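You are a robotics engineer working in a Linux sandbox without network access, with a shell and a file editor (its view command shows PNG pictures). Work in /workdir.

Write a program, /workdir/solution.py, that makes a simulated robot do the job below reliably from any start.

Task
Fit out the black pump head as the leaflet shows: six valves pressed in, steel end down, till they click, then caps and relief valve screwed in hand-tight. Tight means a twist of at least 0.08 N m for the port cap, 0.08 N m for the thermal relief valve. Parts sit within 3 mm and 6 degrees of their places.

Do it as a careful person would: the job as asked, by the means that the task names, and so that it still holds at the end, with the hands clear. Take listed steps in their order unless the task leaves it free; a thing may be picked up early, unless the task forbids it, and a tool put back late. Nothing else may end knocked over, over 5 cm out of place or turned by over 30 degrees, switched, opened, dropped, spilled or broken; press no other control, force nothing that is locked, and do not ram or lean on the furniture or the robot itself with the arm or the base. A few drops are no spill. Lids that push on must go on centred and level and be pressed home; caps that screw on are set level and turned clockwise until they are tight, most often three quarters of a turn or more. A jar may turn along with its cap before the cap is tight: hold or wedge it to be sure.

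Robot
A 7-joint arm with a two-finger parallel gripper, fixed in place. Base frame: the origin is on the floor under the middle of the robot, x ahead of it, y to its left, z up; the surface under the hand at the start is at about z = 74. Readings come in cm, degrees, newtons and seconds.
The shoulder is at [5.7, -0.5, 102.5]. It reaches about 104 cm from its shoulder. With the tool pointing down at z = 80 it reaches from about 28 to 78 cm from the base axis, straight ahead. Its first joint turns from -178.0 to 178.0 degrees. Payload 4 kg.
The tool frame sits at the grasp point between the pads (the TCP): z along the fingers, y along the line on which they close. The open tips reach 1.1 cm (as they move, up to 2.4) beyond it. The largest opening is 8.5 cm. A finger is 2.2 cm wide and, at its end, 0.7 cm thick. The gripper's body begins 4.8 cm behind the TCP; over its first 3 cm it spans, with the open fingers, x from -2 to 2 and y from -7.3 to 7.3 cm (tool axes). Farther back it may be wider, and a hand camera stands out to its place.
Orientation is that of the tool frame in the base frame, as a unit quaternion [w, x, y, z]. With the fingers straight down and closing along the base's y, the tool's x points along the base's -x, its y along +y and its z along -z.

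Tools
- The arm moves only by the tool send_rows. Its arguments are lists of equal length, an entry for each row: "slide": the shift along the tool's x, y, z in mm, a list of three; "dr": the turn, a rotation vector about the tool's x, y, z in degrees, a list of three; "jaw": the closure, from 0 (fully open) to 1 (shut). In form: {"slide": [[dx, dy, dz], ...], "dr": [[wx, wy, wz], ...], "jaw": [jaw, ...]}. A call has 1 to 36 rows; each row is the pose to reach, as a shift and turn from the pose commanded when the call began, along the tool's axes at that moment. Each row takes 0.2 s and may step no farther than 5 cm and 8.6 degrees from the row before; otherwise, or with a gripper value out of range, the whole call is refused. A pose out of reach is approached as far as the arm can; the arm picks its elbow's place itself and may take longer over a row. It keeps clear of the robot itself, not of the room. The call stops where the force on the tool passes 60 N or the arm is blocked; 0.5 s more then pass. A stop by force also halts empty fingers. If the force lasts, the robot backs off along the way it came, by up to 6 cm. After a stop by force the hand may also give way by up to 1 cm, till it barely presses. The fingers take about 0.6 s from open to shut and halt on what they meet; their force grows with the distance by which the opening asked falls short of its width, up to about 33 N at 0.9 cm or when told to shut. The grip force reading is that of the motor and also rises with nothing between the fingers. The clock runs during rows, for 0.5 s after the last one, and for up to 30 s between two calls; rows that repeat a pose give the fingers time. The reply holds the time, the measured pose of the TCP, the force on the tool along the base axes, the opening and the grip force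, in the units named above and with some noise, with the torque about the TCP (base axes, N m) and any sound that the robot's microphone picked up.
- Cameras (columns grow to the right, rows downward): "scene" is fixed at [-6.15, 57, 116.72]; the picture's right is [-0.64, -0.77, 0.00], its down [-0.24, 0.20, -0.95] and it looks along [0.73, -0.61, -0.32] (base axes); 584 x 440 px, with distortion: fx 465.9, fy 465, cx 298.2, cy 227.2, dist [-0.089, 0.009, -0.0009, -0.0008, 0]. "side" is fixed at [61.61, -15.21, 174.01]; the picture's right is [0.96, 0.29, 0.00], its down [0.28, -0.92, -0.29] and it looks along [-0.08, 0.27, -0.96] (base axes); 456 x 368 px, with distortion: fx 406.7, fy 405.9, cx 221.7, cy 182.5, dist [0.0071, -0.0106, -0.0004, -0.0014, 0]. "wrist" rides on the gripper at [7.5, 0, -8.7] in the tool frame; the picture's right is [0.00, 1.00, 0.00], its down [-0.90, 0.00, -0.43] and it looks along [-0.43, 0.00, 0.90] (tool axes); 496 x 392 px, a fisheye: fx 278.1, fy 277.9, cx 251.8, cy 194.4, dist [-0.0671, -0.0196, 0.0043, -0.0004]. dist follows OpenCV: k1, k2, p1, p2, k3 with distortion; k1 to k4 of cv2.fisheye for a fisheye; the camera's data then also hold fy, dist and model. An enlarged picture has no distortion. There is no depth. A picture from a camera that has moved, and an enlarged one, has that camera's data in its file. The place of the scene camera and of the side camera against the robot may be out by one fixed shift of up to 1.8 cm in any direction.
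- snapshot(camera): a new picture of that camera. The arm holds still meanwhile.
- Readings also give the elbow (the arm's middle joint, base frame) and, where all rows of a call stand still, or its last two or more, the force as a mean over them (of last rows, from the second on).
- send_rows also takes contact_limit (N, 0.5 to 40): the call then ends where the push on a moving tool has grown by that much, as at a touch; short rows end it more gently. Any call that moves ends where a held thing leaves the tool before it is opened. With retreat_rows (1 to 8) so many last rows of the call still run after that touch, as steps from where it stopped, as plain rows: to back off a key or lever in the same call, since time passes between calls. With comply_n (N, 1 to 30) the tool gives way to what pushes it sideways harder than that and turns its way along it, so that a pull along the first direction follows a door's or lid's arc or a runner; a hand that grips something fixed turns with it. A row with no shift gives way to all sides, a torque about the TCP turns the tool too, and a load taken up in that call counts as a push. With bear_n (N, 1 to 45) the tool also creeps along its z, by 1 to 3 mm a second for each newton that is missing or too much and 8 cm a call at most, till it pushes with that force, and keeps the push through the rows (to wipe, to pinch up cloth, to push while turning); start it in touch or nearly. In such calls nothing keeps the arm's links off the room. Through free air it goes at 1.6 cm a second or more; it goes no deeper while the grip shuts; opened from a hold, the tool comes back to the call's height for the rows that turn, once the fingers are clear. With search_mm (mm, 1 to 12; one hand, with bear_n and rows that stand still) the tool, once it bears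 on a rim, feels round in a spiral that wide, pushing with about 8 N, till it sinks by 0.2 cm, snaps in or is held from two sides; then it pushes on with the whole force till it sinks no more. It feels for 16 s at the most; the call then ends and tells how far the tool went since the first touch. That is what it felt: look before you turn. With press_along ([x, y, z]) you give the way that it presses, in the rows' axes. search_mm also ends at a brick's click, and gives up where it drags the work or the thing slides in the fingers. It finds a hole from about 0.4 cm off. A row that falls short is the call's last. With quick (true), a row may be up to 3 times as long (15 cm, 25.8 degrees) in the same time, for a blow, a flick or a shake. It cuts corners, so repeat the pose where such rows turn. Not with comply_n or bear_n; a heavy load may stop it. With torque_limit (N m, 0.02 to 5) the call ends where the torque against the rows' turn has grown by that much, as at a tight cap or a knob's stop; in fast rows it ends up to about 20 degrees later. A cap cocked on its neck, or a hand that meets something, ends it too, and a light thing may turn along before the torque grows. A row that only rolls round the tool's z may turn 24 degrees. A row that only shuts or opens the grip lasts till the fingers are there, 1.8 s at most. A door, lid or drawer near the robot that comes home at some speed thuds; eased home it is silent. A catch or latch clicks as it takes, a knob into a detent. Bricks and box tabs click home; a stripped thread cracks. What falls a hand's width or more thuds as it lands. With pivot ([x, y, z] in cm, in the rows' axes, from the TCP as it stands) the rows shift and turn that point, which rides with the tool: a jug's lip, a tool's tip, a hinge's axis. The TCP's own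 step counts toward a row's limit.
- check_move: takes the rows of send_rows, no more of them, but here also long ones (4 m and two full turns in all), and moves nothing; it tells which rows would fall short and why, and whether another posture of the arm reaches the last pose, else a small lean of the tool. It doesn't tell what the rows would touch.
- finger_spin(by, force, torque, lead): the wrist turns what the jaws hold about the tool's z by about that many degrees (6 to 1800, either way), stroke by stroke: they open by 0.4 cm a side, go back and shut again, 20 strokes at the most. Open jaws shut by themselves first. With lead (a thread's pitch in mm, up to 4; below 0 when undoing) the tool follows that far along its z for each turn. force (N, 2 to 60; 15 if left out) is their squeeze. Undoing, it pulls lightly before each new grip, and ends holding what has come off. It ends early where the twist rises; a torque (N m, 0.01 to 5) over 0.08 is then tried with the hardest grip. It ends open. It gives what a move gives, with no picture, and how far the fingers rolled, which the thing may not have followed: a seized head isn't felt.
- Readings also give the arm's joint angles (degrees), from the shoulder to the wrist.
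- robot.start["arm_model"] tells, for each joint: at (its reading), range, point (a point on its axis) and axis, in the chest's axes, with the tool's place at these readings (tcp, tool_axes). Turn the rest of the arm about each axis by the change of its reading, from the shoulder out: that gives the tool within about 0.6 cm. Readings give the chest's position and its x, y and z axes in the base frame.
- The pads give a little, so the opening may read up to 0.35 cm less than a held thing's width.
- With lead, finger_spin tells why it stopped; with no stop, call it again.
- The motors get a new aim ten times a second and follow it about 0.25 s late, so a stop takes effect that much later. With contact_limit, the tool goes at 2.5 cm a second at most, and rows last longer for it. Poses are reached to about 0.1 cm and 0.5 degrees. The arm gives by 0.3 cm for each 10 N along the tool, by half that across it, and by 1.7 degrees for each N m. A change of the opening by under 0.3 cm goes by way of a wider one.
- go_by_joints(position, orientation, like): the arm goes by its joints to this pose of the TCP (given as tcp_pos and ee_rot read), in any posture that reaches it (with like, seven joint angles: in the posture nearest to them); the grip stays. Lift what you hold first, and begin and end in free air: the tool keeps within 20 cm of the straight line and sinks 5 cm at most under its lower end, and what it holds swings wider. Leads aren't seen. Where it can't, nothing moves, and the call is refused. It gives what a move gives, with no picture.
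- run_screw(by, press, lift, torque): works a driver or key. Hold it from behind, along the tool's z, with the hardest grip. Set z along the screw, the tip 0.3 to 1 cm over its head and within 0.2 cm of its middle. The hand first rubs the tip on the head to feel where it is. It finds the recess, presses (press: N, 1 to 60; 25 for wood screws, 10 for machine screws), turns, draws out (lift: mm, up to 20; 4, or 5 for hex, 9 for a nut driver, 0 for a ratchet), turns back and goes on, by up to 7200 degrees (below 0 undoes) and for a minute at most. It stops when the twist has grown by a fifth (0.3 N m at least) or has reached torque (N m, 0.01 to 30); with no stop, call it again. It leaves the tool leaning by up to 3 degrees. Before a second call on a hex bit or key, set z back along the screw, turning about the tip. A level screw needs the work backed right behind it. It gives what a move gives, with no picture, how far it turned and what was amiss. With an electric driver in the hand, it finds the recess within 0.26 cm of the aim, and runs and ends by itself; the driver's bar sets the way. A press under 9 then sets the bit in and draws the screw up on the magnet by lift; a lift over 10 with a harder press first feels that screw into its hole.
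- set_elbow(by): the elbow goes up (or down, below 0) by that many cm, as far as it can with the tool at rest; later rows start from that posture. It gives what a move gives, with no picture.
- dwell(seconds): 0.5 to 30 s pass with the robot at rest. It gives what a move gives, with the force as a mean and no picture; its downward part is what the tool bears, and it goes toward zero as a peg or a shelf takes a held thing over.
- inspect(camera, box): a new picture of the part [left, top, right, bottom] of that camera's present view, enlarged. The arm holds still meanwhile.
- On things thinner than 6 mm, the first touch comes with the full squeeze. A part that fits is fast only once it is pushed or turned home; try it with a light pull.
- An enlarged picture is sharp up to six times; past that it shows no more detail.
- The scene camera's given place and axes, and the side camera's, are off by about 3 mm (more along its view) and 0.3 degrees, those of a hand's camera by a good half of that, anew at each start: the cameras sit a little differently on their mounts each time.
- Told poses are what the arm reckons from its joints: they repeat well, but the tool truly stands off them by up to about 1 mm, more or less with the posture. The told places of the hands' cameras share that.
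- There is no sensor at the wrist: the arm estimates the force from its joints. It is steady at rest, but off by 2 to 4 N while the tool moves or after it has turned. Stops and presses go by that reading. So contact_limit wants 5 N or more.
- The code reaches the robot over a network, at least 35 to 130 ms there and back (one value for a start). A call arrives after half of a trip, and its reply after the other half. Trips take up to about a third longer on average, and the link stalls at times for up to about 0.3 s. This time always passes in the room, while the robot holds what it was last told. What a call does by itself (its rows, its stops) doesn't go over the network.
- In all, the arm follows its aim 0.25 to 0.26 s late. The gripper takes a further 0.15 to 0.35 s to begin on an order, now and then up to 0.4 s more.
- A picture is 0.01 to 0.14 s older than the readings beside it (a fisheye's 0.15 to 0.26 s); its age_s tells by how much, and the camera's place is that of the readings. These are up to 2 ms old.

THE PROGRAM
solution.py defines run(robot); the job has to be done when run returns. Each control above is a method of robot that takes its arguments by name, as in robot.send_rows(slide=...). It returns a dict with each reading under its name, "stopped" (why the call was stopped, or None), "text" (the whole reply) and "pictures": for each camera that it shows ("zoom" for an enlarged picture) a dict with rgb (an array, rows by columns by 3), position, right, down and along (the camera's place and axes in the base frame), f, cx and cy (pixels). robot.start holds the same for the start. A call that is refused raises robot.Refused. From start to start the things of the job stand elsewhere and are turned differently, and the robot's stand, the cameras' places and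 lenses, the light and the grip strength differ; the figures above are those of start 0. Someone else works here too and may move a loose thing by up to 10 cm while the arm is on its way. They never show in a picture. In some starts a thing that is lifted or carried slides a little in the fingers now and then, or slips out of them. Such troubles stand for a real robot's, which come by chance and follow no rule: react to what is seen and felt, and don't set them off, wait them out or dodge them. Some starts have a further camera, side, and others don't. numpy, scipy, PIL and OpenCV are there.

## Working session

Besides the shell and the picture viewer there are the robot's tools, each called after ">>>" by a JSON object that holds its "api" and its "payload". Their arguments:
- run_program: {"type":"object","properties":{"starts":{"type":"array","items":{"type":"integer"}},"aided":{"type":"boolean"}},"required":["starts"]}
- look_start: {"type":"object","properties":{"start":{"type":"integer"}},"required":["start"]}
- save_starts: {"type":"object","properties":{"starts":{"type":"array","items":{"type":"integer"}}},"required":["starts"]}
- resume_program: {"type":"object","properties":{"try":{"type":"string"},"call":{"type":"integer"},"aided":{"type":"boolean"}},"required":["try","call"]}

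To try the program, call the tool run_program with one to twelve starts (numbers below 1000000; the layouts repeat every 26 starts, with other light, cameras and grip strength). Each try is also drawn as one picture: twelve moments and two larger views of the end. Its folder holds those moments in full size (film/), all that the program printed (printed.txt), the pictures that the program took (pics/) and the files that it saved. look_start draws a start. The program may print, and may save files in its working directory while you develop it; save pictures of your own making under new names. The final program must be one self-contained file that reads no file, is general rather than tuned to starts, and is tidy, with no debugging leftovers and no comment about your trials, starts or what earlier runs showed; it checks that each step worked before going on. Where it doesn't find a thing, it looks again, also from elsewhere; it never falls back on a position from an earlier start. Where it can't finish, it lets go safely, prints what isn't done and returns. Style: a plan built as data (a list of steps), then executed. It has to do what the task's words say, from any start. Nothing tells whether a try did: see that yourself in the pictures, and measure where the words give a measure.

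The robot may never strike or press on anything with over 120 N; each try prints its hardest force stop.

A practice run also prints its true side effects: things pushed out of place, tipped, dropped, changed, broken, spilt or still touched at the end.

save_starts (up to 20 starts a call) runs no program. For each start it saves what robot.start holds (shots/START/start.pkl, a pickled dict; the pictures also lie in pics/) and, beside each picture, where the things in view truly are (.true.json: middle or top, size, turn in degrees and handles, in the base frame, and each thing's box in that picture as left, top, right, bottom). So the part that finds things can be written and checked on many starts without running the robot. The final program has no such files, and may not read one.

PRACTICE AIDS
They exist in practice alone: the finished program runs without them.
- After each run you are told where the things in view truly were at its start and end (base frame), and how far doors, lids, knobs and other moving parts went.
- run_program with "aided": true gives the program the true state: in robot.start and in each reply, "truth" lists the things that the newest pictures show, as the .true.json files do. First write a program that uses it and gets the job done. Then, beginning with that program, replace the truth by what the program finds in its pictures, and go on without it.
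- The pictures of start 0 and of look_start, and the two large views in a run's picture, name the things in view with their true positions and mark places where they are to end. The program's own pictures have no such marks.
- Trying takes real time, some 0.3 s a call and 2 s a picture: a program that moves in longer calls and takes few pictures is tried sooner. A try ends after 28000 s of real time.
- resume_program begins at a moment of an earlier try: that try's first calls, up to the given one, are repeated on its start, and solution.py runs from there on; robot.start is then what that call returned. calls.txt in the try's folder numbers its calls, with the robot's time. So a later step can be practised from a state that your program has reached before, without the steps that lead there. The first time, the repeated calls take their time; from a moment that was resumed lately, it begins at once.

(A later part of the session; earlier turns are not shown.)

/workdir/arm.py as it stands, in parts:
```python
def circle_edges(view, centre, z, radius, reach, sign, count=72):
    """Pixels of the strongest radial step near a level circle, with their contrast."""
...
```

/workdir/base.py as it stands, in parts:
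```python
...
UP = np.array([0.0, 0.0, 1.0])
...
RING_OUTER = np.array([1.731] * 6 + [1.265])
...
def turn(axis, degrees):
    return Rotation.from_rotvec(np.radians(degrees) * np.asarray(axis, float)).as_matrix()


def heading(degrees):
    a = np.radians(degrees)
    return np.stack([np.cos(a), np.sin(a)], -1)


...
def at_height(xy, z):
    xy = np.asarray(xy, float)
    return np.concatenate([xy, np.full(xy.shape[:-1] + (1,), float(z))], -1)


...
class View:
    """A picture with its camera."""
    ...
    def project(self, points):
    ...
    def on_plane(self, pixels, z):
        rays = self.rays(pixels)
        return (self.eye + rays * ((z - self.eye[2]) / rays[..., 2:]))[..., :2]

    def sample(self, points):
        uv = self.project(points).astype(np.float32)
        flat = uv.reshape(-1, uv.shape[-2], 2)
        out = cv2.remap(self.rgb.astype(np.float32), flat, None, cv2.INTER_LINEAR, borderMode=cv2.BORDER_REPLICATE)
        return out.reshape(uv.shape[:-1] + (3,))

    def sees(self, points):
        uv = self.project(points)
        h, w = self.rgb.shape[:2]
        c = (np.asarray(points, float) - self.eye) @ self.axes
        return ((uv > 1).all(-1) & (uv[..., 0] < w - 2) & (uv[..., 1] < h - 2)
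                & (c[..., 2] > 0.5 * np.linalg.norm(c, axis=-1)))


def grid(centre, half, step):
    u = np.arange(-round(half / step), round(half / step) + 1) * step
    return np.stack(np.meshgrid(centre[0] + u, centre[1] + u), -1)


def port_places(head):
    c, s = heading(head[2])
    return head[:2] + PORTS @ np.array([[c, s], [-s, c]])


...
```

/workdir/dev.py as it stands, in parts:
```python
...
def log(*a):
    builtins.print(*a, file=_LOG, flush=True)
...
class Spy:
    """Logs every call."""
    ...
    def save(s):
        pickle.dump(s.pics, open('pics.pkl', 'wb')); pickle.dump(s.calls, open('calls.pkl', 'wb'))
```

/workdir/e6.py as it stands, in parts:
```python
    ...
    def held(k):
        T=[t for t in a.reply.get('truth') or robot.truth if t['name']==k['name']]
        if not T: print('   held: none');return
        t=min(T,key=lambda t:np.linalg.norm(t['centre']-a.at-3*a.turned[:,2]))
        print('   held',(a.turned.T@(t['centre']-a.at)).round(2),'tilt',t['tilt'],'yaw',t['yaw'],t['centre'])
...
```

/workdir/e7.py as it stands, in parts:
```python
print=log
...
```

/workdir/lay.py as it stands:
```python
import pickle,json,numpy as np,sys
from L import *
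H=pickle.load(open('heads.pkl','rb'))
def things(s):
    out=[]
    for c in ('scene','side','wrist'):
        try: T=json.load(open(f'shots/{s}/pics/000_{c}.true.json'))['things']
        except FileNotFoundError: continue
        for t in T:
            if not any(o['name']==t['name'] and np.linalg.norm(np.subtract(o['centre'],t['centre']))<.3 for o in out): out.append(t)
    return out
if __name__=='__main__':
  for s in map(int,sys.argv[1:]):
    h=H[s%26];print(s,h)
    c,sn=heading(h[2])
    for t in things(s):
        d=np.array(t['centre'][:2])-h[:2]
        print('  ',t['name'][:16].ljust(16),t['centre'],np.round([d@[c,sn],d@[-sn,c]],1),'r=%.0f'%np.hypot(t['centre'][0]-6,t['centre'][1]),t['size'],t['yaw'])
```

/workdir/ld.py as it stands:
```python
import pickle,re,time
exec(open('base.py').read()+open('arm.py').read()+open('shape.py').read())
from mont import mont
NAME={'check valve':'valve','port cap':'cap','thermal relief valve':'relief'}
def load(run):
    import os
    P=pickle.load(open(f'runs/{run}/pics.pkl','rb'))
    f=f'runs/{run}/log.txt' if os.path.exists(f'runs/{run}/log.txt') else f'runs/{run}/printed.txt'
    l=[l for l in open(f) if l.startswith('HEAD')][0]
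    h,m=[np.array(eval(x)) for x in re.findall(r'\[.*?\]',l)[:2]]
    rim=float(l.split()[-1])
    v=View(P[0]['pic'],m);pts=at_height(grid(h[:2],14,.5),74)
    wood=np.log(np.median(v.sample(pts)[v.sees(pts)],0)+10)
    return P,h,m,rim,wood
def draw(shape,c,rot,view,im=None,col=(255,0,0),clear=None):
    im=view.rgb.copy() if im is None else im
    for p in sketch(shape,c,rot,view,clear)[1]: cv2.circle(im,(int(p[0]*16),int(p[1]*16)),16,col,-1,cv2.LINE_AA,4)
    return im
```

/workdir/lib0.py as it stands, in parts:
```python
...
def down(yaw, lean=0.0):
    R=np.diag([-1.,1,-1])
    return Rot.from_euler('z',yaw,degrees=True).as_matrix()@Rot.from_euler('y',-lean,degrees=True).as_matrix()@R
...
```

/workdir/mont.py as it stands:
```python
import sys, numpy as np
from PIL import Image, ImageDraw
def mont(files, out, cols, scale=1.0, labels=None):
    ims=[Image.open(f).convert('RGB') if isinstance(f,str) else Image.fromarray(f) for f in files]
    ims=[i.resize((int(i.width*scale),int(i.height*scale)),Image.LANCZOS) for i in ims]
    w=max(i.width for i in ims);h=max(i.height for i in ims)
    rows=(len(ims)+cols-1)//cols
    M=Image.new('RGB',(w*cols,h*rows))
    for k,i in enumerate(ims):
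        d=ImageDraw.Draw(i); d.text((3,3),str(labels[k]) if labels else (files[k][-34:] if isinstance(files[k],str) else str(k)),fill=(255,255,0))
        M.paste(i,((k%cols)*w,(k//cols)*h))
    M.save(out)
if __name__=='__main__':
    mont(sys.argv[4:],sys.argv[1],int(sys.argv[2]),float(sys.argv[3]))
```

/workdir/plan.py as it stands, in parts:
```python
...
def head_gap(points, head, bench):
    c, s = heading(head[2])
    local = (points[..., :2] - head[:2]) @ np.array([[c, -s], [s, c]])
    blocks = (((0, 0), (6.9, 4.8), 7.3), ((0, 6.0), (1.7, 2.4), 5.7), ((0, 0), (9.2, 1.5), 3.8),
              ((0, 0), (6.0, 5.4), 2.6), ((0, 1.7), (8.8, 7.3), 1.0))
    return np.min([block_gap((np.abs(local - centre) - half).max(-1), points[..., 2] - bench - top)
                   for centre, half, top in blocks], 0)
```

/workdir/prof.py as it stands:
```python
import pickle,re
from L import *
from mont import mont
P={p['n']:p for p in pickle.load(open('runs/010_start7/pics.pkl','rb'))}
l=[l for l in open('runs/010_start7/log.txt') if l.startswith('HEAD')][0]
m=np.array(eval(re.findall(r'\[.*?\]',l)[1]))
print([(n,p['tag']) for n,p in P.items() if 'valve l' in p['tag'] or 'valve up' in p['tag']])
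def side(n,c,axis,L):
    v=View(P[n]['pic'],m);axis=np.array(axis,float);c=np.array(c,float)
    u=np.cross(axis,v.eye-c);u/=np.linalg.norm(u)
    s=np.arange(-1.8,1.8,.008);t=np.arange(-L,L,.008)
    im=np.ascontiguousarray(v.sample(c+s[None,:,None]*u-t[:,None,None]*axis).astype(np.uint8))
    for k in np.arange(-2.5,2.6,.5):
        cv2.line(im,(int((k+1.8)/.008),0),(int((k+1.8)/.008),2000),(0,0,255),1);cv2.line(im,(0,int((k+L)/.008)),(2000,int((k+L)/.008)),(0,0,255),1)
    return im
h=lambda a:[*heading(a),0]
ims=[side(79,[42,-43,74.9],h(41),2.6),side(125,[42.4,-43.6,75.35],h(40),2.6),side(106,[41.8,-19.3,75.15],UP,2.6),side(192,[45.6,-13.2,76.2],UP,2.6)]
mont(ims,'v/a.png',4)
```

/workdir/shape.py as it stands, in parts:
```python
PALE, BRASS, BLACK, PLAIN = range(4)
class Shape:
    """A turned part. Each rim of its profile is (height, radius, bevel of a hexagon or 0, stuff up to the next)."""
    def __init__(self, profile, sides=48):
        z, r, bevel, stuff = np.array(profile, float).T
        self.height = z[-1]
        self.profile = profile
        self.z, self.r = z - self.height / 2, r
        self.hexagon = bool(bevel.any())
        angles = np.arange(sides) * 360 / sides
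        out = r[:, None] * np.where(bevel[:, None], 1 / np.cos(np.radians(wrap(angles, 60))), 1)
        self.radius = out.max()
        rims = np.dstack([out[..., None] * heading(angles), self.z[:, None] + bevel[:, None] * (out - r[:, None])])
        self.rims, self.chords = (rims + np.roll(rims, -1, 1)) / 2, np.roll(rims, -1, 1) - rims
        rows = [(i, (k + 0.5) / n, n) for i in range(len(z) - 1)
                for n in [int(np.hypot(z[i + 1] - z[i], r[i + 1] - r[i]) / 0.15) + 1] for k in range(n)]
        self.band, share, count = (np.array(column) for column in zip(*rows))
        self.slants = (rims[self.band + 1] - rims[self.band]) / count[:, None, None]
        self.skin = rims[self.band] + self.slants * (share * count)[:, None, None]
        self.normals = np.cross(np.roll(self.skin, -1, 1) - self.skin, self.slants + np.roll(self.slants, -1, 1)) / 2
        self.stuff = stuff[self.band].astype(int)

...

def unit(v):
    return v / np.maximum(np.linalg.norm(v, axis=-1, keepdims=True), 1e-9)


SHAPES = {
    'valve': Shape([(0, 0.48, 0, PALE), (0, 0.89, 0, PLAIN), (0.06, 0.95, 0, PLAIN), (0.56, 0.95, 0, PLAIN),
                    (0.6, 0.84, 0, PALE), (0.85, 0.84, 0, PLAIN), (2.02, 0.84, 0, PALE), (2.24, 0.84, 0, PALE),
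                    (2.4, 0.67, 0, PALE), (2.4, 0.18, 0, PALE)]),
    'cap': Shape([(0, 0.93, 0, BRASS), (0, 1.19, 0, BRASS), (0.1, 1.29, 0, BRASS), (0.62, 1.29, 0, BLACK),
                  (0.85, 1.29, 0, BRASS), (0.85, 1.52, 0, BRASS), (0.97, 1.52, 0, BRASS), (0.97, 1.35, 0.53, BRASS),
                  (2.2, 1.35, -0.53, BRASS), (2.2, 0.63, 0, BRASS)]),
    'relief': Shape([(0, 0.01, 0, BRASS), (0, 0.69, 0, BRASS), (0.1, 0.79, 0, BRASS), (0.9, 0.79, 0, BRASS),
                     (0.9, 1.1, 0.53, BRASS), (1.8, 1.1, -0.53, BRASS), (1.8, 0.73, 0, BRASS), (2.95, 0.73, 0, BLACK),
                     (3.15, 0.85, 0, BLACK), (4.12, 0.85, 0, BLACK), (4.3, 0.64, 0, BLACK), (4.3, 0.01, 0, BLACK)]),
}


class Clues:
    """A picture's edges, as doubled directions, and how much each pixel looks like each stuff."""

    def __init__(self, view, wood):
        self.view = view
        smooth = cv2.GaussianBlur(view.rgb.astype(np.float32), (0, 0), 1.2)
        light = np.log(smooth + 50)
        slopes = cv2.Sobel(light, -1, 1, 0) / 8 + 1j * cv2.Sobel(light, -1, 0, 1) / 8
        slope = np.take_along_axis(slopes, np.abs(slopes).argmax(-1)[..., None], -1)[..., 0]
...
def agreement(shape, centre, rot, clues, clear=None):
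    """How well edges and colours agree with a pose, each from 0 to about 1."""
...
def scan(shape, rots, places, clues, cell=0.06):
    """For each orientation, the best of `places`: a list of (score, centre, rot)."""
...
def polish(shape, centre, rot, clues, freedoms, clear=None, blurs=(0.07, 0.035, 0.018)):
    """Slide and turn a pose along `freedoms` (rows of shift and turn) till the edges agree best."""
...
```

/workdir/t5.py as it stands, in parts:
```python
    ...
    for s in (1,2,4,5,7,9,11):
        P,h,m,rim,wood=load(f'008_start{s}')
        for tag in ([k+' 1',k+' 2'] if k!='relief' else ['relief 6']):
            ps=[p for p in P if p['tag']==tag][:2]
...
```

```bash
cd /workdir && python - <<'E'
s=open('shape.py').read()
i=s.index("SHAPES = {");j=s.index("class Clues")
s=s[:i]+'''SHAPES = {
    'valve': Shape([(0, 0.49, 0, PALE), (0, 0.88, 0, PLAIN), (0.06, 0.95, 0, PLAIN), (0.55, 0.95, 0, PLAIN),
                    (0.6, 0.84, 0, PALE), (0.85, 0.84, 0, PLAIN), (2.02, 0.84, 0, PALE), (2.24, 0.84, 0, PALE),
                    (2.4, 0.7, 0, PALE), (2.4, 0.19, 0, PALE)]),
    'cap': Shape([(0, 1.0, 0, BRASS), (0, 1.2, 0, BRASS), (0.12, 1.3, 0, BRASS), (0.66, 1.29, 0, BLACK),
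                  (0.85, 1.29, 0, BRASS), (0.85, 1.52, 0, BRASS), (0.97, 1.52, 0, BRASS), (0.97, 1.35, 0.53, BRASS),
                  (2.2, 1.35, -0.53, BRASS), (2.2, 0.645, 0, BRASS)]),
    'relief': Shape([(0, 0.01, 0, BRASS), (0, 0.7, 0, BRASS), (0.11, 0.8, 0, BRASS), (0.92, 0.8, 0, BRASS),
                     (0.92, 1.1, 0.53, BRASS), (1.73, 1.1, -0.53, BRASS), (1.73, 0.75, 0, BRASS),
                     (2.85, 0.75, 0, BLACK), (3.13, 0.85, 0, BLACK), (4.12, 0.85, 0, BLACK), (4.3, 0.66, 0, BLACK),
                     (4.3, 0.01, 0, BLACK)]),
}


'''+s[j:]
open('shape.py','w').write(s)
E
python t5.py 2>&1 | grep -vE "dz -?0.0[0-2] dr -?0.0[01]"
cat > t6.py <<'E'
from ld import *
import sys
res={k:[] for k in SHAPES}
for s in range(1,13):
    P,h,m,rim,wood=load(f'008_start{s}');po=[]
    for k,S in SHAPES.items():
        for tag in ([k+' %d'%i for i in range(6)] if k!='relief' else ['relief 6']):
            ps=[p for p in P if p['tag']==tag]
            if len(ps)!=4 or min(p['pic']['f'] for p in ps)<400: continue
            t=min([t for t in ps[1]['truth'] if NAME.get(t['name'])==k],key=lambda t:np.linalg.norm(np.subtract(t['centre'],ps[1]['tcp'])))
            cl=[Clues(View(p['pic'],m),wood) for p in ps[1:]]
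            places=at_height(grid(np.array(t['centre'][:2]),.5,.06),rim-5.8+S.height/2).reshape(-1,3)
            sc,c,r=scan(S,[turn(UP,y) for y in (range(0,60,10) if S.hexagon else [0])],places,cl[:1])[0]
            c,r=polish(S,c,r,cl[:1],np.eye(6)[[0,1,5] if S.hexagon else [0,1]])
            T=lambda p:(np.array(p['tcp']),Rotation.from_quat(np.roll(p['rot'],-1)).as_matrix())
            p2,R2=T(ps[2]);p3,R3=T(ps[3]);c0=R2.T@(c-p2);r0=R2.T@r;c0[1]=0
            out=[]
            for (p,R),x,w in ((T(ps[2]),cl[1],ps[2]['width']),(T(ps[3]),cl[2],ps[3]['width'])):
                clear=lambda q:np.abs((q-p)@R[:,1])<w/2+.03
                fr=np.array([[*R[:,0],0,0,0],[*R[:,1],0,0,0],[*R[:,2],0,0,0],[0,0,0,*R[:,1]*.5]]+([[0,0,0,0,0,1]] if S.hexagon else []))
                cc,rr=polish(S,p+R@c0,R@r0,[x],fr,clear)
                foot=cc-rr[:,2]*S.height/2
                out+=[*(R.T@(cc-p)-c0),np.degrees(rr[:,2]@np.cross(R[:,1],UP)),*(R.T@(foot-p)-(c0-r0[:,2]*S.height/2))[:1],agreement(S,cc,rr,[x],clear)[0]]
            res[k].append(out)
            i=int(tag[-1]);pp=port_places(h)[i];v=cl[2].view
            e=v.on_plane(circle_edges(v,pp,rim,RING_OUTER[i],.2,-1),rim)
            f=least_squares(lambda x:(np.linalg.norm(e-pp-x,axis=1)-RING_OUTER[i])/.01,[0,0],loss='cauchy')
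            po.append([*f.x,(np.abs(f.fun)<2).sum()])
    po=np.array(po);print(s,'port off mean',po.mean(0).round(3),'sd',po.std(0).round(3),'max',np.linalg.norm(po[:,:2],axis=1).max().round(2))
np.set_printoptions(linewidth=200,suppress=True)
for k,r in res.items():
    r=np.array(r);print(k,len(r));print(np.median(r,0).round(3));print((1.48*np.median(np.abs(r-np.median(r,0)),0)).round(3));print(r.min(0).round(2));print(r.max(0).round(2))
E
python t6.py
```

```text
valve z - expected [-0.   -0.01  0.06  0.    0.03 -0.08 -0.   -0.03  0.09 -0.05  0.04  0.07
  0.12  0.08]
(37, 39, 41, 43) 1.0574038 [0.1  0.03 0.11] 94.5 94 [0.6522832  0.47466951]
(59, 61, 63) 1.4291911 [0.12 0.08 0.05] 179.4 180 [0.85866617 0.77364643]
   [0.55 0.95 0.  ] dz 0.06 dr -0.04 0.54 -> 0.54 w 5.1
cap z - expected [ 0.03 -0.02  0.07  0.05  0.01 -0.02 -0.05 -0.05 -0.    0.04  0.02  0.03
  0.05  0.04]
(99, 101, 103, 106) 1.2863376 [0.12 0.06 0.07] 0.1 0 [0.7592471  0.85331227]
(123, 125, 127, 129) 1.3554118 [0.16 0.05 0.04] 89.0 90 [0.70649669 0.89248471]
(145, 147, 149) 1.39046 [0.14 0.11 0.12] 179.7 180 [0.84671663 0.6416194 ]
   [0.85 1.29 0.  ] dz 0.04 dr -0.03 0.60 -> 0.74 w 0.5
   [0.97 1.52 0.  ] dz -0.12 dr 0.00 0.51 -> 0.56 w 8.8
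relief z - expected [ 0.07  0.01 -0.05 -0.03  0.03  0.08  0.11]
(185, 187, 189, 192) 1.2640922 [0.2  0.03 0.08] 0.1 0 [0.65637768 0.73664452]
(209, 211, 213, 215) 1.2590417 [0.17 0.05 0.04] 154.3 154 [0.72599403 0.90156532]
   [0.   0.01 0.  ] dz 0.12 dr 0.06 -0.00 -> 0.01 w 0.0
   [0.92 0.8  0.  ] dz -0.08 dr 0.01 0.34 -> 0.52 w 0.7
   [1.73 0.75 0.  ] dz 0.06 dr 0.00 0.44 -> 0.52 w 1.6
   [4.3  0.01 0.  ] dz 0.12 dr -0.05 -0.00 -> 0.00 w 0.1
1 port off mean [-0.    -0.039 29.5  ] sd [0.023 0.015 6.564] max 0.06
2 port off mean [-1.0000e-03 -3.7000e-02  3.6917e+01] sd [0.013 0.019 3.278] max 0.07
3 port off mean [-3.2000e-02 -1.4000e-02  4.2333e+01] sd [0.014 0.012 6.574] max 0.07
4 port off mean [-6.0e-03 -3.9e-02  3.2e+01] sd [0.023 0.016 3.883] max 0.07
5 port off mean [-3.0000e-03 -8.0000e-03  3.1154e+01] sd [0.045 0.013 5.245] max 0.12
6 port off mean [-1.8000e-02 -1.5000e-02  3.5833e+01] sd [0.016 0.012 6.243] max 0.04
7 port off mean [-1.8e-02  1.8e-02  3.5e+01] sd [0.017 0.017 5.038] max 0.05
8 port off mean [-3.0000e-03  1.4000e-02  3.1583e+01] sd [0.023 0.013 5.377] max 0.05
9 port off mean [-2.8e-02 -2.0e-03  4.4e+01] sd [0.026 0.022 4.82 ] max 0.07
10 port off mean [-4.30e-02  9.00e-03  2.37e+01] sd [0.028 0.03  3.951] max 0.09
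11 port off mean [-4.0000e-02 -2.5000e-02  3.5846e+01] sd [0.013 0.017 6.431] max 0.07
12 port off mean [-2.8000e-02  1.5000e-02  3.1182e+01] sd [0.036 0.012 5.921] max 0.07
valve 70
[ 0.003  0.086 -0.001  0.352  0.011  0.826 -0.006  0.086  0.013  0.381  0.003  0.785]
[0.014 0.08  0.011 0.124 0.015 0.033 0.033 0.075 0.023 0.238 0.032 0.035]
[-0.04 -0.16 -0.02 -0.14 -0.04  0.75 -0.08 -0.17 -0.03 -1.55 -0.07  0.73]
[0.04 0.2  0.05 0.78 0.05 0.89 0.13 0.2  0.08 1.31 0.1  0.84]
cap 65
[-0.003  0.067  0.    -0.108 -0.005  0.905 -0.017  0.062  0.006 -0.278 -0.019  0.88 ]
[0.018 0.108 0.013 0.161 0.017 0.025 0.028 0.101 0.03  0.242 0.033 0.021]
[-0.05 -0.21 -0.04 -0.61 -0.05  0.83 -0.13 -0.18 -0.05 -0.97 -0.14  0.82]
[0.05 0.19 0.04 0.32 0.04 0.95 0.05 0.2  0.37 2.65 0.05 0.93]
relief 11
[ 0.013  0.098  0.002  0.268  0.022  0.733  0.023  0.086 -0.005  0.371  0.039  0.721]
[0.025 0.041 0.013 0.123 0.027 0.021 0.04  0.065 0.02  0.173 0.032 0.04 ]
[-0.06 -0.14 -0.01  0.15 -0.05  0.58 -0.04 -0.15 -0.03  0.1  -0.04  0.59]
[0.04 0.21 0.02 0.46 0.06 0.76 0.08 0.2  0.04 0.59 0.08 0.78]
```

```bash
cd /workdir && cat > t7.py <<'E'
from ld import *
exec(open('plan.py').read())
import lay
def in_head(xy,head):
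    c,s=heading(head[2]);return head[:2]+xy@np.array([[c,s],[-s,c]])
def standouts(views,head,bench,step=0.2):
    xy=in_head(grid((4,-4),34,step),head);points=at_height(xy,bench+1.2)
    maps=[]
    for v in views:
        light=np.log(cv2.GaussianBlur(v.sample(points),(0,0),.6)+50)
        gx,gy=cv2.Sobel(light,-1,1,0)/8,cv2.Sobel(light,-1,0,1)/8
        n=(gx*gx+gy*gy).sum(-1)+0.06**2
        uv=v.project(points)
        hid=~v.sees(points)|(uv[...,1]>215)
        toward=v.eye-points
        for z in (0,2,4,6): hid|=head_gap(points+toward*z/toward[...,2:],head,bench)<0.3
        a,b,c=(cv2.GaussianBlur(t.sum(-1)/n*~hid,(0,0),.7/step) for t in (gx*gx,gy*gy,gx*gy))
        lam=(a+b)/2-np.hypot((a-b)/2,c)
        maps.append(np.where(cv2.GaussianBlur(hid*1.,(0,0),.7/step)>.25,np.nan,lam))
    return xy,maps
ims=[]
for s in (1,8,10):
    P,h,m,rim,wood=load(f'008_start{s}')
    V=[View(p['pic'],m) for p in P[:3]]
    xy,maps=standouts(V,h,74)
    ims+=[V[0].rgb,V[1].rgb,np.uint8(V[0].sample(at_height(xy,75.2))),np.uint8(np.clip(np.nan_to_num(np.dstack(maps),nan=0.02)*1200,0,255))]
mont(ims,'v/a.png',4,1)
E
python t7.py
```

```text
(no output)
```

View /workdir/v/a.png

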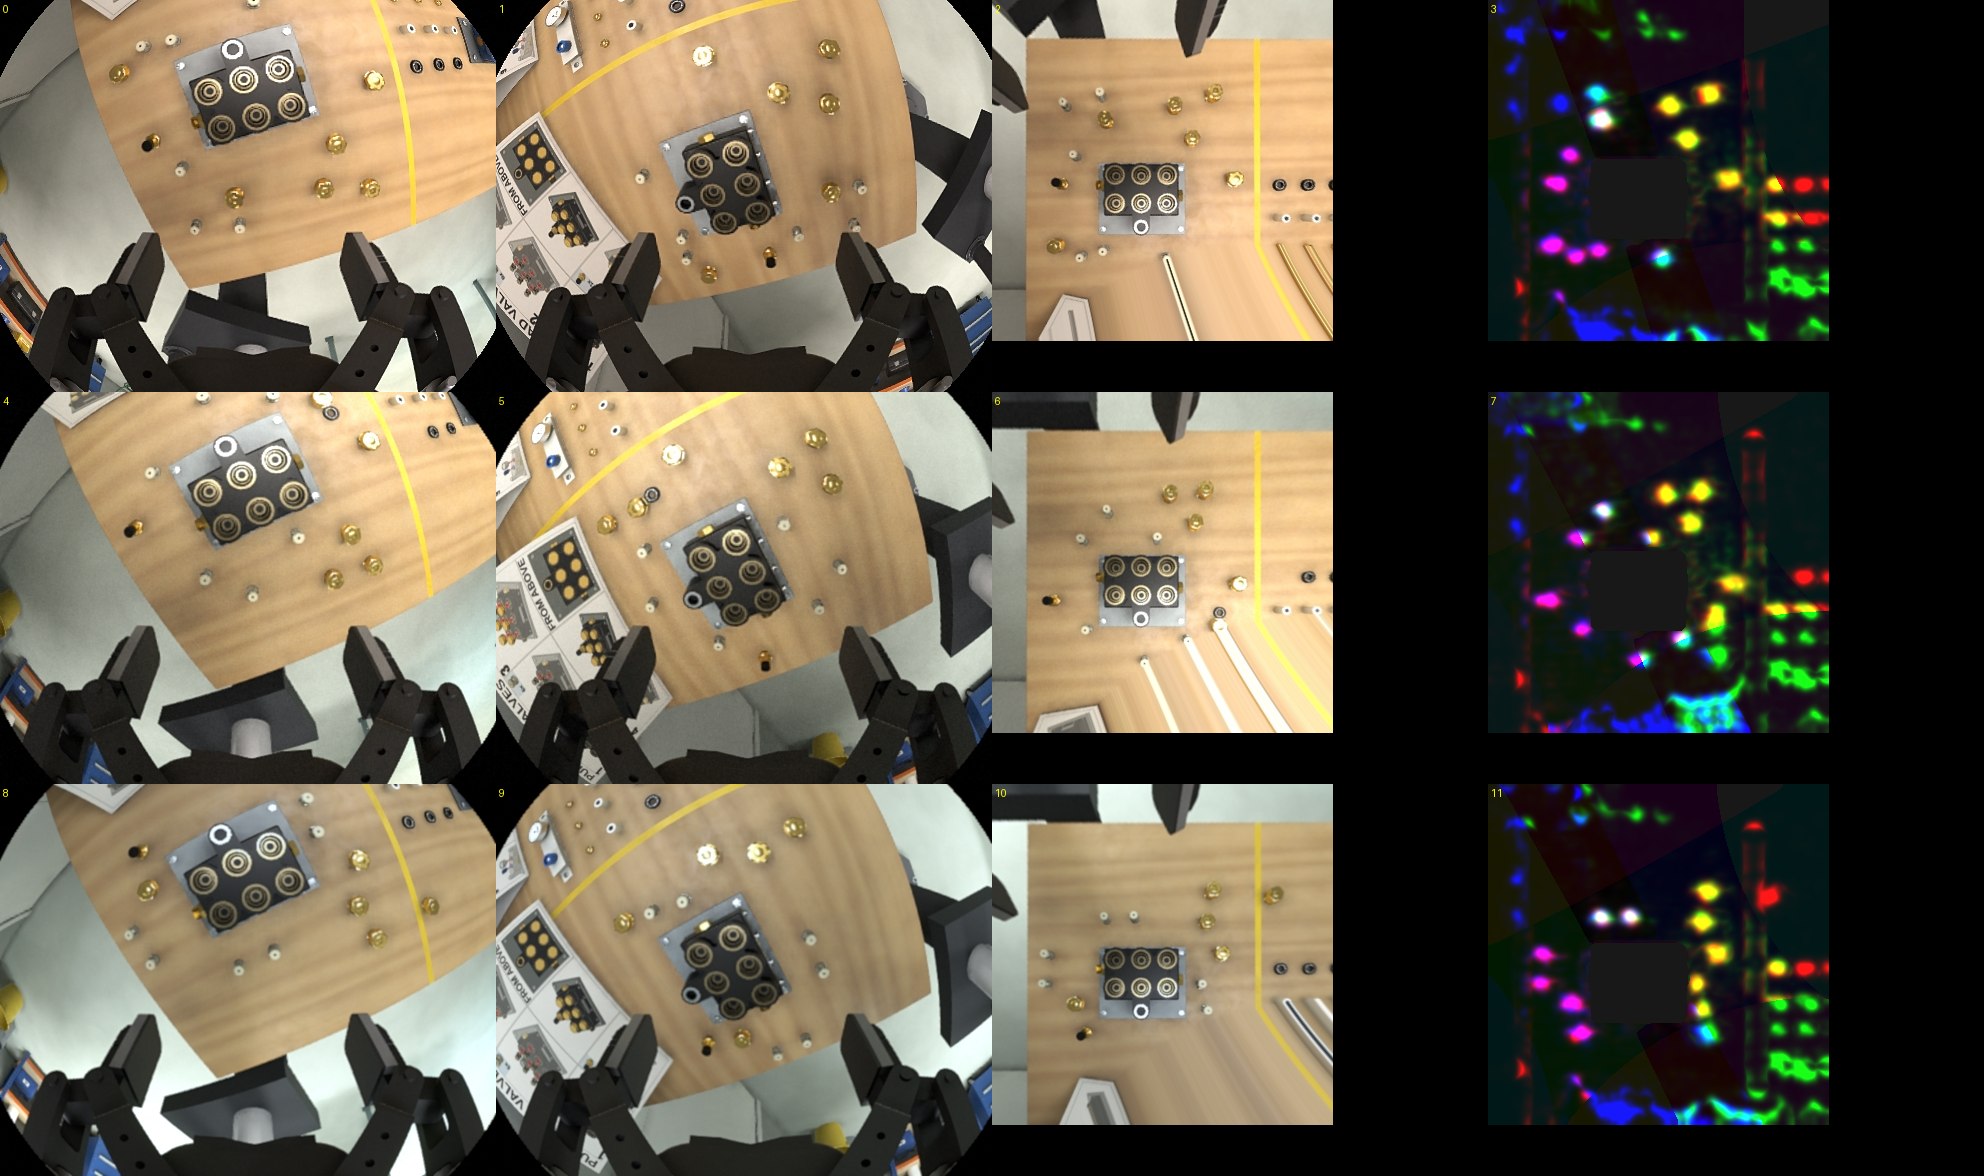

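```bash
cd /workdir && mkdir -p src old && mv e[1-7].py an*.py t[2-7].py t_*.py lib0.py v1.py prof.py old/ 2>/dev/null; cat > src/a_base.py <<'E'
"""Fit out the pump head: press in six valves, then screw in six caps and the relief valve.

Lengths are in cm and angles in degrees. Everything is found with the hand's camera: the head by its
port rings, the loose parts by matching their outlines.
"""
from collections import namedtuple

import cv2
import numpy as np
from scipy.fft import irfft2, next_fast_len, rfft2
from scipy.ndimage import distance_transform_edt, gaussian_filter1d, map_coordinates, maximum_filter
from scipy.optimize import least_squares, minimize
from scipy.spatial.transform import Rotation

Step = namedtuple('Step', 'kind port fastening')
PLAN = ([Step('valve', port, 'press') for port in range(6)]
        + [Step('cap', port, 'screw') for port in range(6)]
        + [Step('relief', 6, 'screw')])

# depth: how far the fingers reach down a standing part; station: height of the grip on a fallen one;
# sink: its foot under the rim once set in; stand: its top over the rim once home.
Kind = namedtuple('Kind', 'name depth station opening sink stand')
KINDS = {'valve': Kind('valve', 1.15, 1.6, 2.8, 1.4, 0.9),
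         'cap': Kind('port cap', 1.1, 1.6, 3.8, 0.4, 1.35),
         'relief': Kind('thermal relief valve', 2.0, 3.5, 2.8, 0.45, 3.38)}
TIGHT = 0.2  # N m

# The pump head in its own frame: ports, rings round them, and blocks as (middle, half size, top).
PORTS = np.array([[-4.6, 2.5], [0, 2.5], [4.6, 2.5], [-4.6, -2.5], [0, -2.5], [4.6, -2.5], [0, 6.7]])
RING_OUTER = np.array([1.731] * 6 + [1.265])
RING_INNER = np.array([1.385] * 6 + [0.805])
RIM = 5.8
BLOCKS = (((0, 0), (6.9, 4.8), RIM), ((0, 6.0), (1.7, 2.4), RIM), ((0, 0), (9.2, 1.5), 3.8),
          ((0, 0), (6.0, 5.4), 2.6), ((0, 1.7), (8.8, 7.3), 1.0))

BENCH_GUESS = 74.0
TIP = 2.35  # from the TCP to the tips of nearly shut fingers
WRIST = 33.3  # from the tips back to the wrist
ARM_SPAN = 71.3  # from the shoulder to the wrist
UP = np.array([0.0, 0.0, 1.0])


# ---------------------------------------------------------------- geometry

def turn(axis, degrees):
    return Rotation.from_rotvec(np.radians(degrees) * np.asarray(axis, float)).as_matrix()


def heading(degrees):
    a = np.radians(degrees)
    return np.stack([np.cos(a), np.sin(a)], -1)


def azimuth(v):
    return np.degrees(np.arctan2(v[1], v[0]))


def wrap(degrees, period=360.0):
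    return (degrees + period / 2) % period - period / 2


def unit(v):
    return v / np.maximum(np.linalg.norm(v, axis=-1, keepdims=True), 1e-9)


def apart(a, b):
    """Level distance."""
    return np.linalg.norm(a[..., :2] - b[..., :2], axis=-1)


def at_height(xy, z):
    xy = np.asarray(xy, float)[..., :2]
    return np.concatenate([xy, np.full(xy.shape[:-1] + (1,), float(z))], -1)


def grid(centre, half, step):
    u = np.arange(-round(half / step), round(half / step) + 1) * step
    return np.stack(np.meshgrid(centre[0] + u, centre[1] + u), -1)


def hand_down(yaw, lean=0.0):
    """Fingers down, the camera toward `yaw`, the tips leaning that way by `lean`."""
    return turn(UP, yaw) @ turn([0, 1, 0], -lean) @ np.diag([1.0, -1.0, -1.0])


def hand_outline(width):
    """Points on the outside of the hand and wrist, from the fingertips along the tool's axes."""
    h = width / 2
    rows = [(1.1, h, 0), (1.1, h + 0.7, 0), (0.7, h + 1.35, 0.5), (1.1, h + 0.7, 1.9), (0.7, h + 1.4, 2.3),
            (1.4, h + 1.9, 3.7), (1.4, h + 3.3, 4.2), (1.6, h + 4.0, 6.3), (2.0, 7.0, 9.3), (2.0, 2.0, 7.1)]
    points = [(i * x, j * y, -back) for x, y, back in rows for i in (-1, -0.5, 0, 0.5, 1) for j in (-1, 1)]
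    points += [(x, y, -back) for y in (-1.7, 0, 1.7)
               for x, back in ((-5.4, 9.8), (-3.7, 11.8), (6.5, 11.7), (9.0, 10.6), (9.8, 12.8), (7.7, 15.8))]
    points += [(*4.7 * heading(a), -back) for a in range(0, 360, 45) for back in range(14, 36, 3)]
    return np.array(points)


def block_gap(sideways, above):
    """Distance to an upright block, from the distances to its side and its top."""
    return np.where((sideways > 0) & (above > 0), np.hypot(sideways, above), np.maximum(sideways, above))


# ---------------------------------------------------------------- pictures

class View:
    """A picture with its camera, which sits off its told place by `mount`."""

    def __init__(self, picture, mount=np.zeros(6)):
        self.picture = picture
        self.rgb = picture['rgb']
        told = np.array([picture['right'], picture['down'], picture['along']], float).T
        self.axes = told @ Rotation.from_rotvec(mount[3:]).as_matrix()
        self.eye = np.asarray(picture['position'], float) + told @ mount[:3]

    def project(self, points):
        p = self.picture
        c = (np.asarray(points, float) - self.eye) @ self.axes
        if p.get('model') == 'fisheye':
            r = np.hypot(c[..., 0], c[..., 1]) + 1e-9
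            t = np.minimum(np.arctan2(r, c[..., 2]), 1.45)
            scale = t * np.polyval([*p['dist'][::-1], 1.0], t * t) / r
        else:
            scale = 1 / np.maximum(c[..., 2], 1e-3)
        return np.stack([p['cx'] + p['f'] * c[..., 0] * scale,
                         p['cy'] + p.get('fy', p['f']) * c[..., 1] * scale], -1)

    def on_plane(self, pixels, z):
        """Where pixels of an enlarged picture lie at height z."""
        p = self.picture
        rays = at_height((pixels - [p['cx'], p['cy']]) / p['f'], 1) @ self.axes.T
        return (self.eye + rays * ((z - self.eye[2]) / rays[..., 2:]))[..., :2]

    def sample(self, points):
        """The colours at a two-dimensional array of points."""
        return cv2.remap(self.rgb.astype(np.float32), self.project(points).astype(np.float32), None,
                         cv2.INTER_LINEAR, borderMode=cv2.BORDER_REPLICATE)

    def sees(self, points, margin=2):
        pixels = self.project(points)
        inside = (pixels > margin) & (pixels < np.array(self.rgb.shape[1::-1]) - 1 - margin)
        return inside.all(-1) & (unit(points - self.eye) @ self.axes[:, 2] > 0.5)


# ---------------------------------------------------------------- finding the head

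def port_places(head):
    return head[:2] + PORTS @ turn(UP, head[2])[:2, :2].T


def head_pattern(yaw, step):
    """Weights for bright rings on a black body, and for that body alone."""
    d = np.linalg.norm(grid((0, 0), 8.6, step)[..., None, :] - port_places(np.array([0, 0, yaw])), axis=-1)
    ring = ((d > RING_INNER) & (d < RING_OUTER)).any(-1)
    gap = (d - RING_OUTER).min(-1)
    body = (gap > 0.1) & (gap < 0.42)
    return (ring / ring.sum() - body / body.sum()).astype(np.float32), (body / body.sum()).astype(np.float32)


def spot_head(view, centre, half, heights, yaws, step):
    """The best match of the seven port rings: (score, [x, y, yaw], rim height)."""
    xy = grid(centre, half, step)
    patterns = [head_pattern(yaw, step) for yaw in yaws]
    best = (-1.0, None, None)
    for z in heights:
        points = at_height(xy, z)
        seen = view.sees(points)
        light = np.log(view.sample(points).max(-1) + 12)
        typical = np.percentile(light[seen], 75)
        light[~seen] = typical
        ridge = cv2.morphologyEx(light, cv2.MORPH_TOPHAT, np.ones((2 * round(0.4 / step) + 1,) * 2)).clip(0, 0.4)
        dark = np.clip(typical - light, 0, 0.7)
        for yaw, (rings, body) in zip(yaws, patterns):
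            score = cv2.filter2D(ridge, -1, rings) * cv2.filter2D(dark, -1, body) / 0.28
            i = np.unravel_index(score.argmax(), score.shape)
            if score[i] > best[0]:
                best = (float(score[i]), np.array([*xy[i], yaw]), z)
    return best


def ring_edge(view, centre, z, radius):
    """Pixels of the sharpest step from bright to dark near a level circle."""
    radii = radius + np.linspace(-0.22, 0.22, 41)
    points = at_height(centre + radii[:, None, None] * heading(np.arange(0, 360, 5)), z)
    light = np.log(view.sample(points).mean(-1) + 10)
    best = gaussian_filter1d(light, 2.3, axis=0, order=1, mode='nearest').argmin(0)
    good = (best > 0) & (best < 40) & view.sees(points[20])
    return view.project(points[best, np.arange(72)])[good]


def ring_edges(view, head, z):
    """Edge pixels of each port ring, starting from a rough pose of the head."""
    _, head, z = spot_head(view, head[:2], 12, z + np.arange(-1.2, 1.3, 0.3), head[2] + np.arange(-3, 3.1, 1.5), 0.1)
    return [ring_edge(view, centre, z, radius) for centre, radius in zip(port_places(head), RING_OUTER)]


def fit_head(views, edges, head, z):
    """The head's pose and the camera's error on its mount, with the share of edges that agree."""
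    def misfit(x):
        out = []
        for view, rings in zip(views, edges):
            view = View(view.picture, x[3:])
            out += [apart(view.on_plane(pixels, z), centre) - radius
                    for pixels, centre, radius in zip(rings, port_places(x[:3]), RING_OUTER)]
        return np.concatenate(out)

    spread = np.array([0.2, 0.2, 0.5, 0.003, 0.003, 0.003])
    x = least_squares(lambda x: np.r_[misfit(x) / 0.03, 3 * x[3:] / spread], np.r_[head, np.zeros(6)],
                      loss='soft_l1', x_scale='jac').x
    return x[:3], x[3:], np.sum(np.abs(misfit(x)) < 0.06) / (72 * len(PORTS) * len(views))


E
python - <<'E'
s=open('/workdir/shape.py').read()
s=s.replace('''def unit(v):
    return v / np.maximum(np.linalg.norm(v, axis=-1, keepdims=True), 1e-9)


''','').replace("        self.profile = profile\n","")
s='# ---------------------------------------------------------------- finding the parts\n\n'+s.lstrip()+'\n\n'
open('/workdir/src/b_shape.py','w').write(s)
E
cat > src/c_arm.py <<'E'
# ---------------------------------------------------------------- the arm

class Arm:
    """Moves the fingertips by poses (place, yaw, lean) and takes pictures with the hand's camera."""

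    def __init__(self, robot):
        self.robot = robot
        self.mount = np.zeros(6)
        self.heard = ''
        model = robot.start['arm_model']['point']
        self.shoulder = np.array([*model[0][:2], model[1][2]]) + robot.start['chest position']
        self.note(robot.start)
        self.sync()
        self.jaw = float(np.clip(1 - self.width / 8.5, 0, 1))
        self.lens = robot.start['pictures']['wrist']
        first = View(self.lens)
        self.eye_in_hand = (first.eye - self.at) @ self.turned
        self.axes_in_hand = self.turned.T @ first.axes

    def note(self, reply):
        """Keep the readings; `at` and `turned` are measured, `tip` and `rot` commanded."""
        self.reply = reply
        self.turned = Rotation.from_quat(np.roll(reply['ee_rot'], -1)).as_matrix()
        self.at = reply['tcp_pos'] + TIP * self.turned[:, 2]
        self.width = reply['gripper_width']
        self.heard += ' '.join(line for line in reply['text'].splitlines() if line.startswith('heard'))

    def sync(self):
        """Take the measured pose as the commanded one, its yaw unwound as the joints are."""
        self.tip, self.rot = self.at.copy(), self.turned.copy()
        q = self.reply['joint angles']
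        rough = q[0] - q[2] * np.cos(np.radians(q[1])) - q[4] * np.cos(np.radians(q[1] + q[3])) + q[6]
        self.yaw = rough + wrap(azimuth(self.rot[:, 1]) + 90 - rough)
        self.lean = np.degrees(np.arctan2(self.rot[:2, 2] @ heading(self.yaw), -self.rot[2, 2]))

    def bearing(self, place):
        return azimuth(place[:2] - self.shoulder[:2])

    def stretch(self, tip, yaw, lean):
        return np.linalg.norm(tip - WRIST * hand_down(yaw, lean)[:, 2] - self.shoulder)

    def least_lean(self, tip, yaw, least=0):
        """The lean that brings a place within reach."""
        return next((lean for lean in range(least, 40) if self.stretch(tip, yaw, lean) < ARM_SPAN), 40)

    def raise_elbow(self, tip):
        """Go by the joints into the elbow-up posture, with the camera facing away from the robot."""
        yaw = self.bearing(tip)
        lean = self.least_lean(tip, yaw)
        rot = hand_down(yaw, lean)
        try:
            self.note(self.robot.go_by_joints(position=(tip - TIP * rot[:, 2]).tolist(),
                                              orientation=np.roll(Rotation.from_matrix(rot).as_quat(), 1).tolist(),
                                              like=[float(yaw), 40, 0, 70, 0, 70, 0]))
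            self.sync()
        except self.robot.Refused:
            self.move(tip, yaw, lean)

    def rows(self, poses):
        rots = np.array([hand_down(*pose[3:]) for pose in poses])
        shifts = poses[:, :3] - self.tip - TIP * (rots[:, :, 2] - self.rot[:, 2])
        return dict(slide=(10 * shifts @ self.rot).tolist(), jaw=[self.jaw] * len(poses),
                    dr=Rotation.from_matrix(self.rot.T @ rots).as_rotvec(degrees=True).tolist())

    def follow(self, path, width=None, step=4.0, rest=0, **options):
        """Run through poses in straight legs; True if the last one was reached."""
        if width is not None:
            self.jaw = float(np.clip(1 - width / 8.5, 0, 1))
        poses, last = [], np.r_[self.tip, self.yaw, self.lean]
        for pose in np.array(path, float):
            count = max(1, np.linalg.norm(pose[:3] - last[:3]) / step, np.linalg.norm(pose[3:] - last[3:]) / 7.5)
            poses += list(np.linspace(last, pose, int(np.ceil(count)) + 1)[1:])
            last = pose
        poses += [last] * rest
        for part in np.array_split(poses, -(-len(poses) // 23)):
            self.note(self.robot.send_rows(**self.rows(part), **options))
            self.tip, (self.yaw, self.lean) = part[-1, :3], part[-1, 3:]
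            self.rot = hand_down(self.yaw, self.lean)
            if self.reply['stopped']:
                self.sync()
                return False
        return np.linalg.norm(self.at - self.tip) < 0.8

    def move(self, tip=None, yaw=None, lean=None, **options):
        return self.follow([(*(self.tip if tip is None else tip), self.yaw if yaw is None else yaw,
                             self.lean if lean is None else lean)], **options)

    def travel(self, tip, yaw, lean, level, **options):
        """Go up to `level`, across, and down to a pose."""
        path = [(*self.tip[:2], level, self.yaw, self.lean)] if self.tip[2] < level - 0.3 else []
        path += [(*tip[:2], level, yaw, lean)] if tip[2] < level - 0.3 else []
        return self.follow(path + [(*tip, yaw, lean)], **options)

    def steer(self, point, goal):
        """Bring a point that rides with the hand exactly over a goal."""
        for _ in range(3):
            error = at_height(goal[:2] - (self.at + self.turned @ point)[:2], 0)
            if np.linalg.norm(error) < 0.035 or not self.move(self.tip + error):
                break

    def spin(self, degrees):
        """Turn what is between the fingers clockwise; True if the twist rose to tight."""
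        self.note(self.robot.finger_spin(by=degrees, force=20, torque=TIGHT, lead=1.5))
        self.sync()
        self.jaw = float(np.clip(1 - self.width / 8.5, 0, 1))
        return 'rose to the torque' in (self.reply['stopped'] or '')

    def snapshot(self):
        return View(self.robot.snapshot(camera='wrist')['pictures']['wrist'], self.mount)

    def zoom(self, centre, half):
        """An enlarged picture of the ball of radius `half` about `centre`."""
        axes = self.turned @ self.axes_in_hand
        now = View(dict(self.lens, position=self.at + self.turned @ self.eye_in_hand,
                        right=axes[:, 0], down=axes[:, 1], along=axes[:, 2]))
        size = np.clip(self.lens['f'] * np.arctan(half / np.linalg.norm(centre - now.eye)), 36, 190)
        middle = np.clip(now.project(centre), size, np.array(now.rgb.shape[1::-1]) - 1 - size)
        box = [int(v) for v in (*(middle - size), *(middle + size))]
        return View(self.robot.inspect(camera='wrist', box=box)['pictures']['zoom'], self.mount)

    def hides(self, points):
        """Which points the open hand covers in its camera's picture."""
        x, y, z = np.moveaxis((points - self.at) @ self.turned - self.eye_in_hand, -1, 0)
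        return (z < -x) | ((z < -1.9 * x) & (np.abs(y) > -0.36 * x))


E
cat > src/d_bench.py <<'E'
# ---------------------------------------------------------------- what is on the bench

class Thing:
    """Something loose. `kind` is None unless it is known as one of the parts."""

    def __init__(self, centre, rot=np.eye(3), kind=None):
        self.centre, self.rot, self.kind = centre, rot, kind
        self.examined = False

    def gap(self, points):
        radius, height = (SHAPES[self.kind].radius, SHAPES[self.kind].height) if self.kind else (1.4, 3.6)
        local = (points - self.centre) @ self.rot
        return block_gap(np.hypot(local[..., 0], local[..., 1]) - radius, np.abs(local[..., 2]) - height / 2)

    def drop(self):
        """From the middle down to the lowest point."""
        return -(SHAPES[self.kind].rims @ self.rot[2]).min()


def orientations(kind, tilts, step=12):
    """A part's orientations at these tilts of its axis."""
    spins = (0,) if not SHAPES[kind].hexagon else (0, 20, 40)
    return [turn(UP, yaw) @ turn([0, 1, 0], tilt) @ turn(UP, spin) for tilt in tilts for spin in spins
            for yaw in (np.arange(0, 360, step / np.sin(np.radians(tilt))) if 0 < tilt < 180 else (0,))]


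def best_match(guesses, clues, free):
    """The part that agrees best with the pictures, from guesses of (kind, centre, rot); None if none does."""
    best, found = 0.0, None
    for kind, centre, rot in guesses:
        centre, rot = polish(SHAPES[kind], centre, rot, clues, np.eye(6)[free])
        edges, colour = agreement(SHAPES[kind], centre, rot, clues)
        if edges > 0.5 and colour > 0.33 and edges + 0.5 * colour > best:
            best, found = edges + 0.5 * colour, Thing(centre, rot, kind)
    return found


class Bench:
    """The head, the loose things round it, and how far the bare top reaches."""
    CELL, HALF = 0.2, 40

    def __init__(self, head, rim):
        self.head, self.rim, self.z = head, rim, rim - RIM
        self.ports = at_height(port_places(head), rim)
        self.things, self.fitted = [], []
        self.wood = None
        self.cells = grid(head, self.HALF, self.CELL)
        self.bare = self.head_gap(at_height(self.cells, self.z)) < 2
        self.inland = np.zeros(self.bare.shape)

    def head_gap(self, points):
        local = (points[..., :2] - self.head[:2]) @ turn(UP, self.head[2])[:2, :2]
        return np.min([block_gap((np.abs(local - middle) - half).max(-1), points[..., 2] - self.z - top)
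                       for middle, half, top in BLOCKS], 0)

    def from_edge(self, points):
        """How far points lie inside the bare top."""
        cells = (points[..., 1::-1] - self.cells[0, 0, ::-1]) / self.CELL
        return map_coordinates(self.inland, np.moveaxis(cells, -1, 0), order=1, mode='nearest')

    def gap(self, points, but=None):
        """The least distance from each set of points to the head and the things."""
        gaps = [self.head_gap(points)] + [thing.gap(points) for thing in self.things + self.fitted if thing is not but]
        return np.min(gaps, (0, -1))

    def headroom(self, points):
        """The same for whatever stands beyond the bare top, taken as a steep bank."""
        return np.min(0.6 * (points[..., 2] - self.z) + 0.8 * self.from_edge(points), -1)

    def stands(self, part):
        return part.rot[2, 2] > 0.99 and abs(part.centre[2] - part.drop() - self.z) < 0.4

    def read(self, view, hides):
        """Add a wide picture to the map; forget what it shows to be gone, and return the new spots."""
        points = at_height(self.cells, self.z + 1.2)
        colours = cv2.GaussianBlur(view.sample(points), (0, 0), 0.6)
        seen = view.sees(points, 12) & ~hides(points)
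        toward = view.eye - points
        for rise in (0, 2, 4, 6):
            seen &= self.head_gap(points + toward * rise / toward[..., 2:] - 0.25 * rise * UP) > 0.3
        if self.wood is None:
            self.wood = np.median(np.log(colours[seen & (apart(points, self.head) < 18)] + 10), 0)
        red, green, blue = np.moveaxis(np.log(colours + 10) - self.wood, -1, 0)
        bare = seen & (np.abs(red - green) < 0.09) & (green - blue > -0.12) & (red > -0.7)
        self.bare |= bare
        pieces = cv2.morphologyEx(np.uint8(self.bare), cv2.MORPH_OPEN, np.ones((7, 7)))
        top = cv2.morphologyEx(pieces, cv2.MORPH_CLOSE, np.ones((31, 31))) > 0
        self.inland = self.CELL * (distance_transform_edt(top) - distance_transform_edt(~top))

        def spread(image, cm):
            return cv2.GaussianBlur(image.astype(np.float32), (0, 0), cm / self.CELL)

        dx, dy = (cv2.Sobel(np.log(colours + 50), -1, *order) / 8 for order in ((1, 0), (0, 1)))
        weight = seen / (np.sum(dx * dx + dy * dy, -1) + 0.06 ** 2)
        xx, yy, xy = (spread(weight * product.sum(-1), 0.55) for product in (dx * dx, dy * dy, dx * dy))
        busy = (xx + yy) / 2 - np.hypot((xx - yy) / 2, xy)
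        clear = (spread(seen, 0.7) > 0.8) & (apart(points, view.eye) < 0.75 * toward[..., 2])
        peaks = (busy == maximum_filter(busy, 15)) & (busy > 0.06) & clear & (spread(bare, 2.5) > 0.35 * spread(seen, 2.5))
        for thing in list(self.things):
            near = apart(points, thing.centre) < 1.2
            if near.any() and clear[near].all() and busy[near].max() < 0.04:
                self.things.remove(thing)
        return [spot for spot in points[peaks] if all(apart(spot, thing.centre) > 2 for thing in self.things)]

    def recognise(self, clues, spot, kinds, reach=1.4, fallen=False):
        """The part near a spot of the bench, standing or (if `fallen`) resting in any way."""
        guesses = []
        for kind in kinds:
            for tilt in (0, 93, 180) if fallen else (0,):
                rots = orientations(kind, [tilt])
                height = min(Thing(spot, rot, kind).drop() for rot in rots)
                places = at_height(grid(spot, reach, 0.06), self.z + height).reshape(-1, 3)
                guesses += [(kind, *found[1:]) for found in scan(SHAPES[kind], rots, places, clues)[:1 + 2 * (tilt == 93)]]
        return best_match(guesses, clues, list(range(6)) if fallen else [0, 1, 5])


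E
cat > src/e_job.py <<'E'
# ---------------------------------------------------------------- the job

class Trouble(Exception):
    """Something did not go as it should."""


class Slipped(Trouble):
    """The part is no longer between the fingers."""


class Job:
    def __init__(self, robot):
        self.arm = Arm(robot)
        self.bench = None
        self.held = None  # the part in the fingers, in the hand's frame
        self.aside = 0.0  # where the camera sees the middle between the fingers
        self.rounds = 0

    @property
    def level(self):
        """The height at which the fingertips pass over everything."""
        return self.bench.rim + 4.6

    def clues(self, centre, half):
        return Clues(self.arm.zoom(centre, half), self.bench.wood)

    # ---- looking

    def find_head(self):
        arm, guess = self.arm, BENCH_GUESS + RIM
        view = View(arm.lens)
        for bearing in (0, -40, 40, -75, 75, None):
            score, head, _ = spot_head(view, view.eye[:2] + [8, 0], 45, [guess], range(0, 360, 3), 0.2)
            if score > 0.15 and self.measure_head(head, guess):
                return
            if bearing is not None:
                arm.move(at_height(arm.tip, max(arm.tip[2], guess + 18)))
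                arm.raise_elbow(at_height(arm.shoulder[:2] + 50 * heading(bearing), guess + 24))
                arm.move(rest=1, width=8.5)
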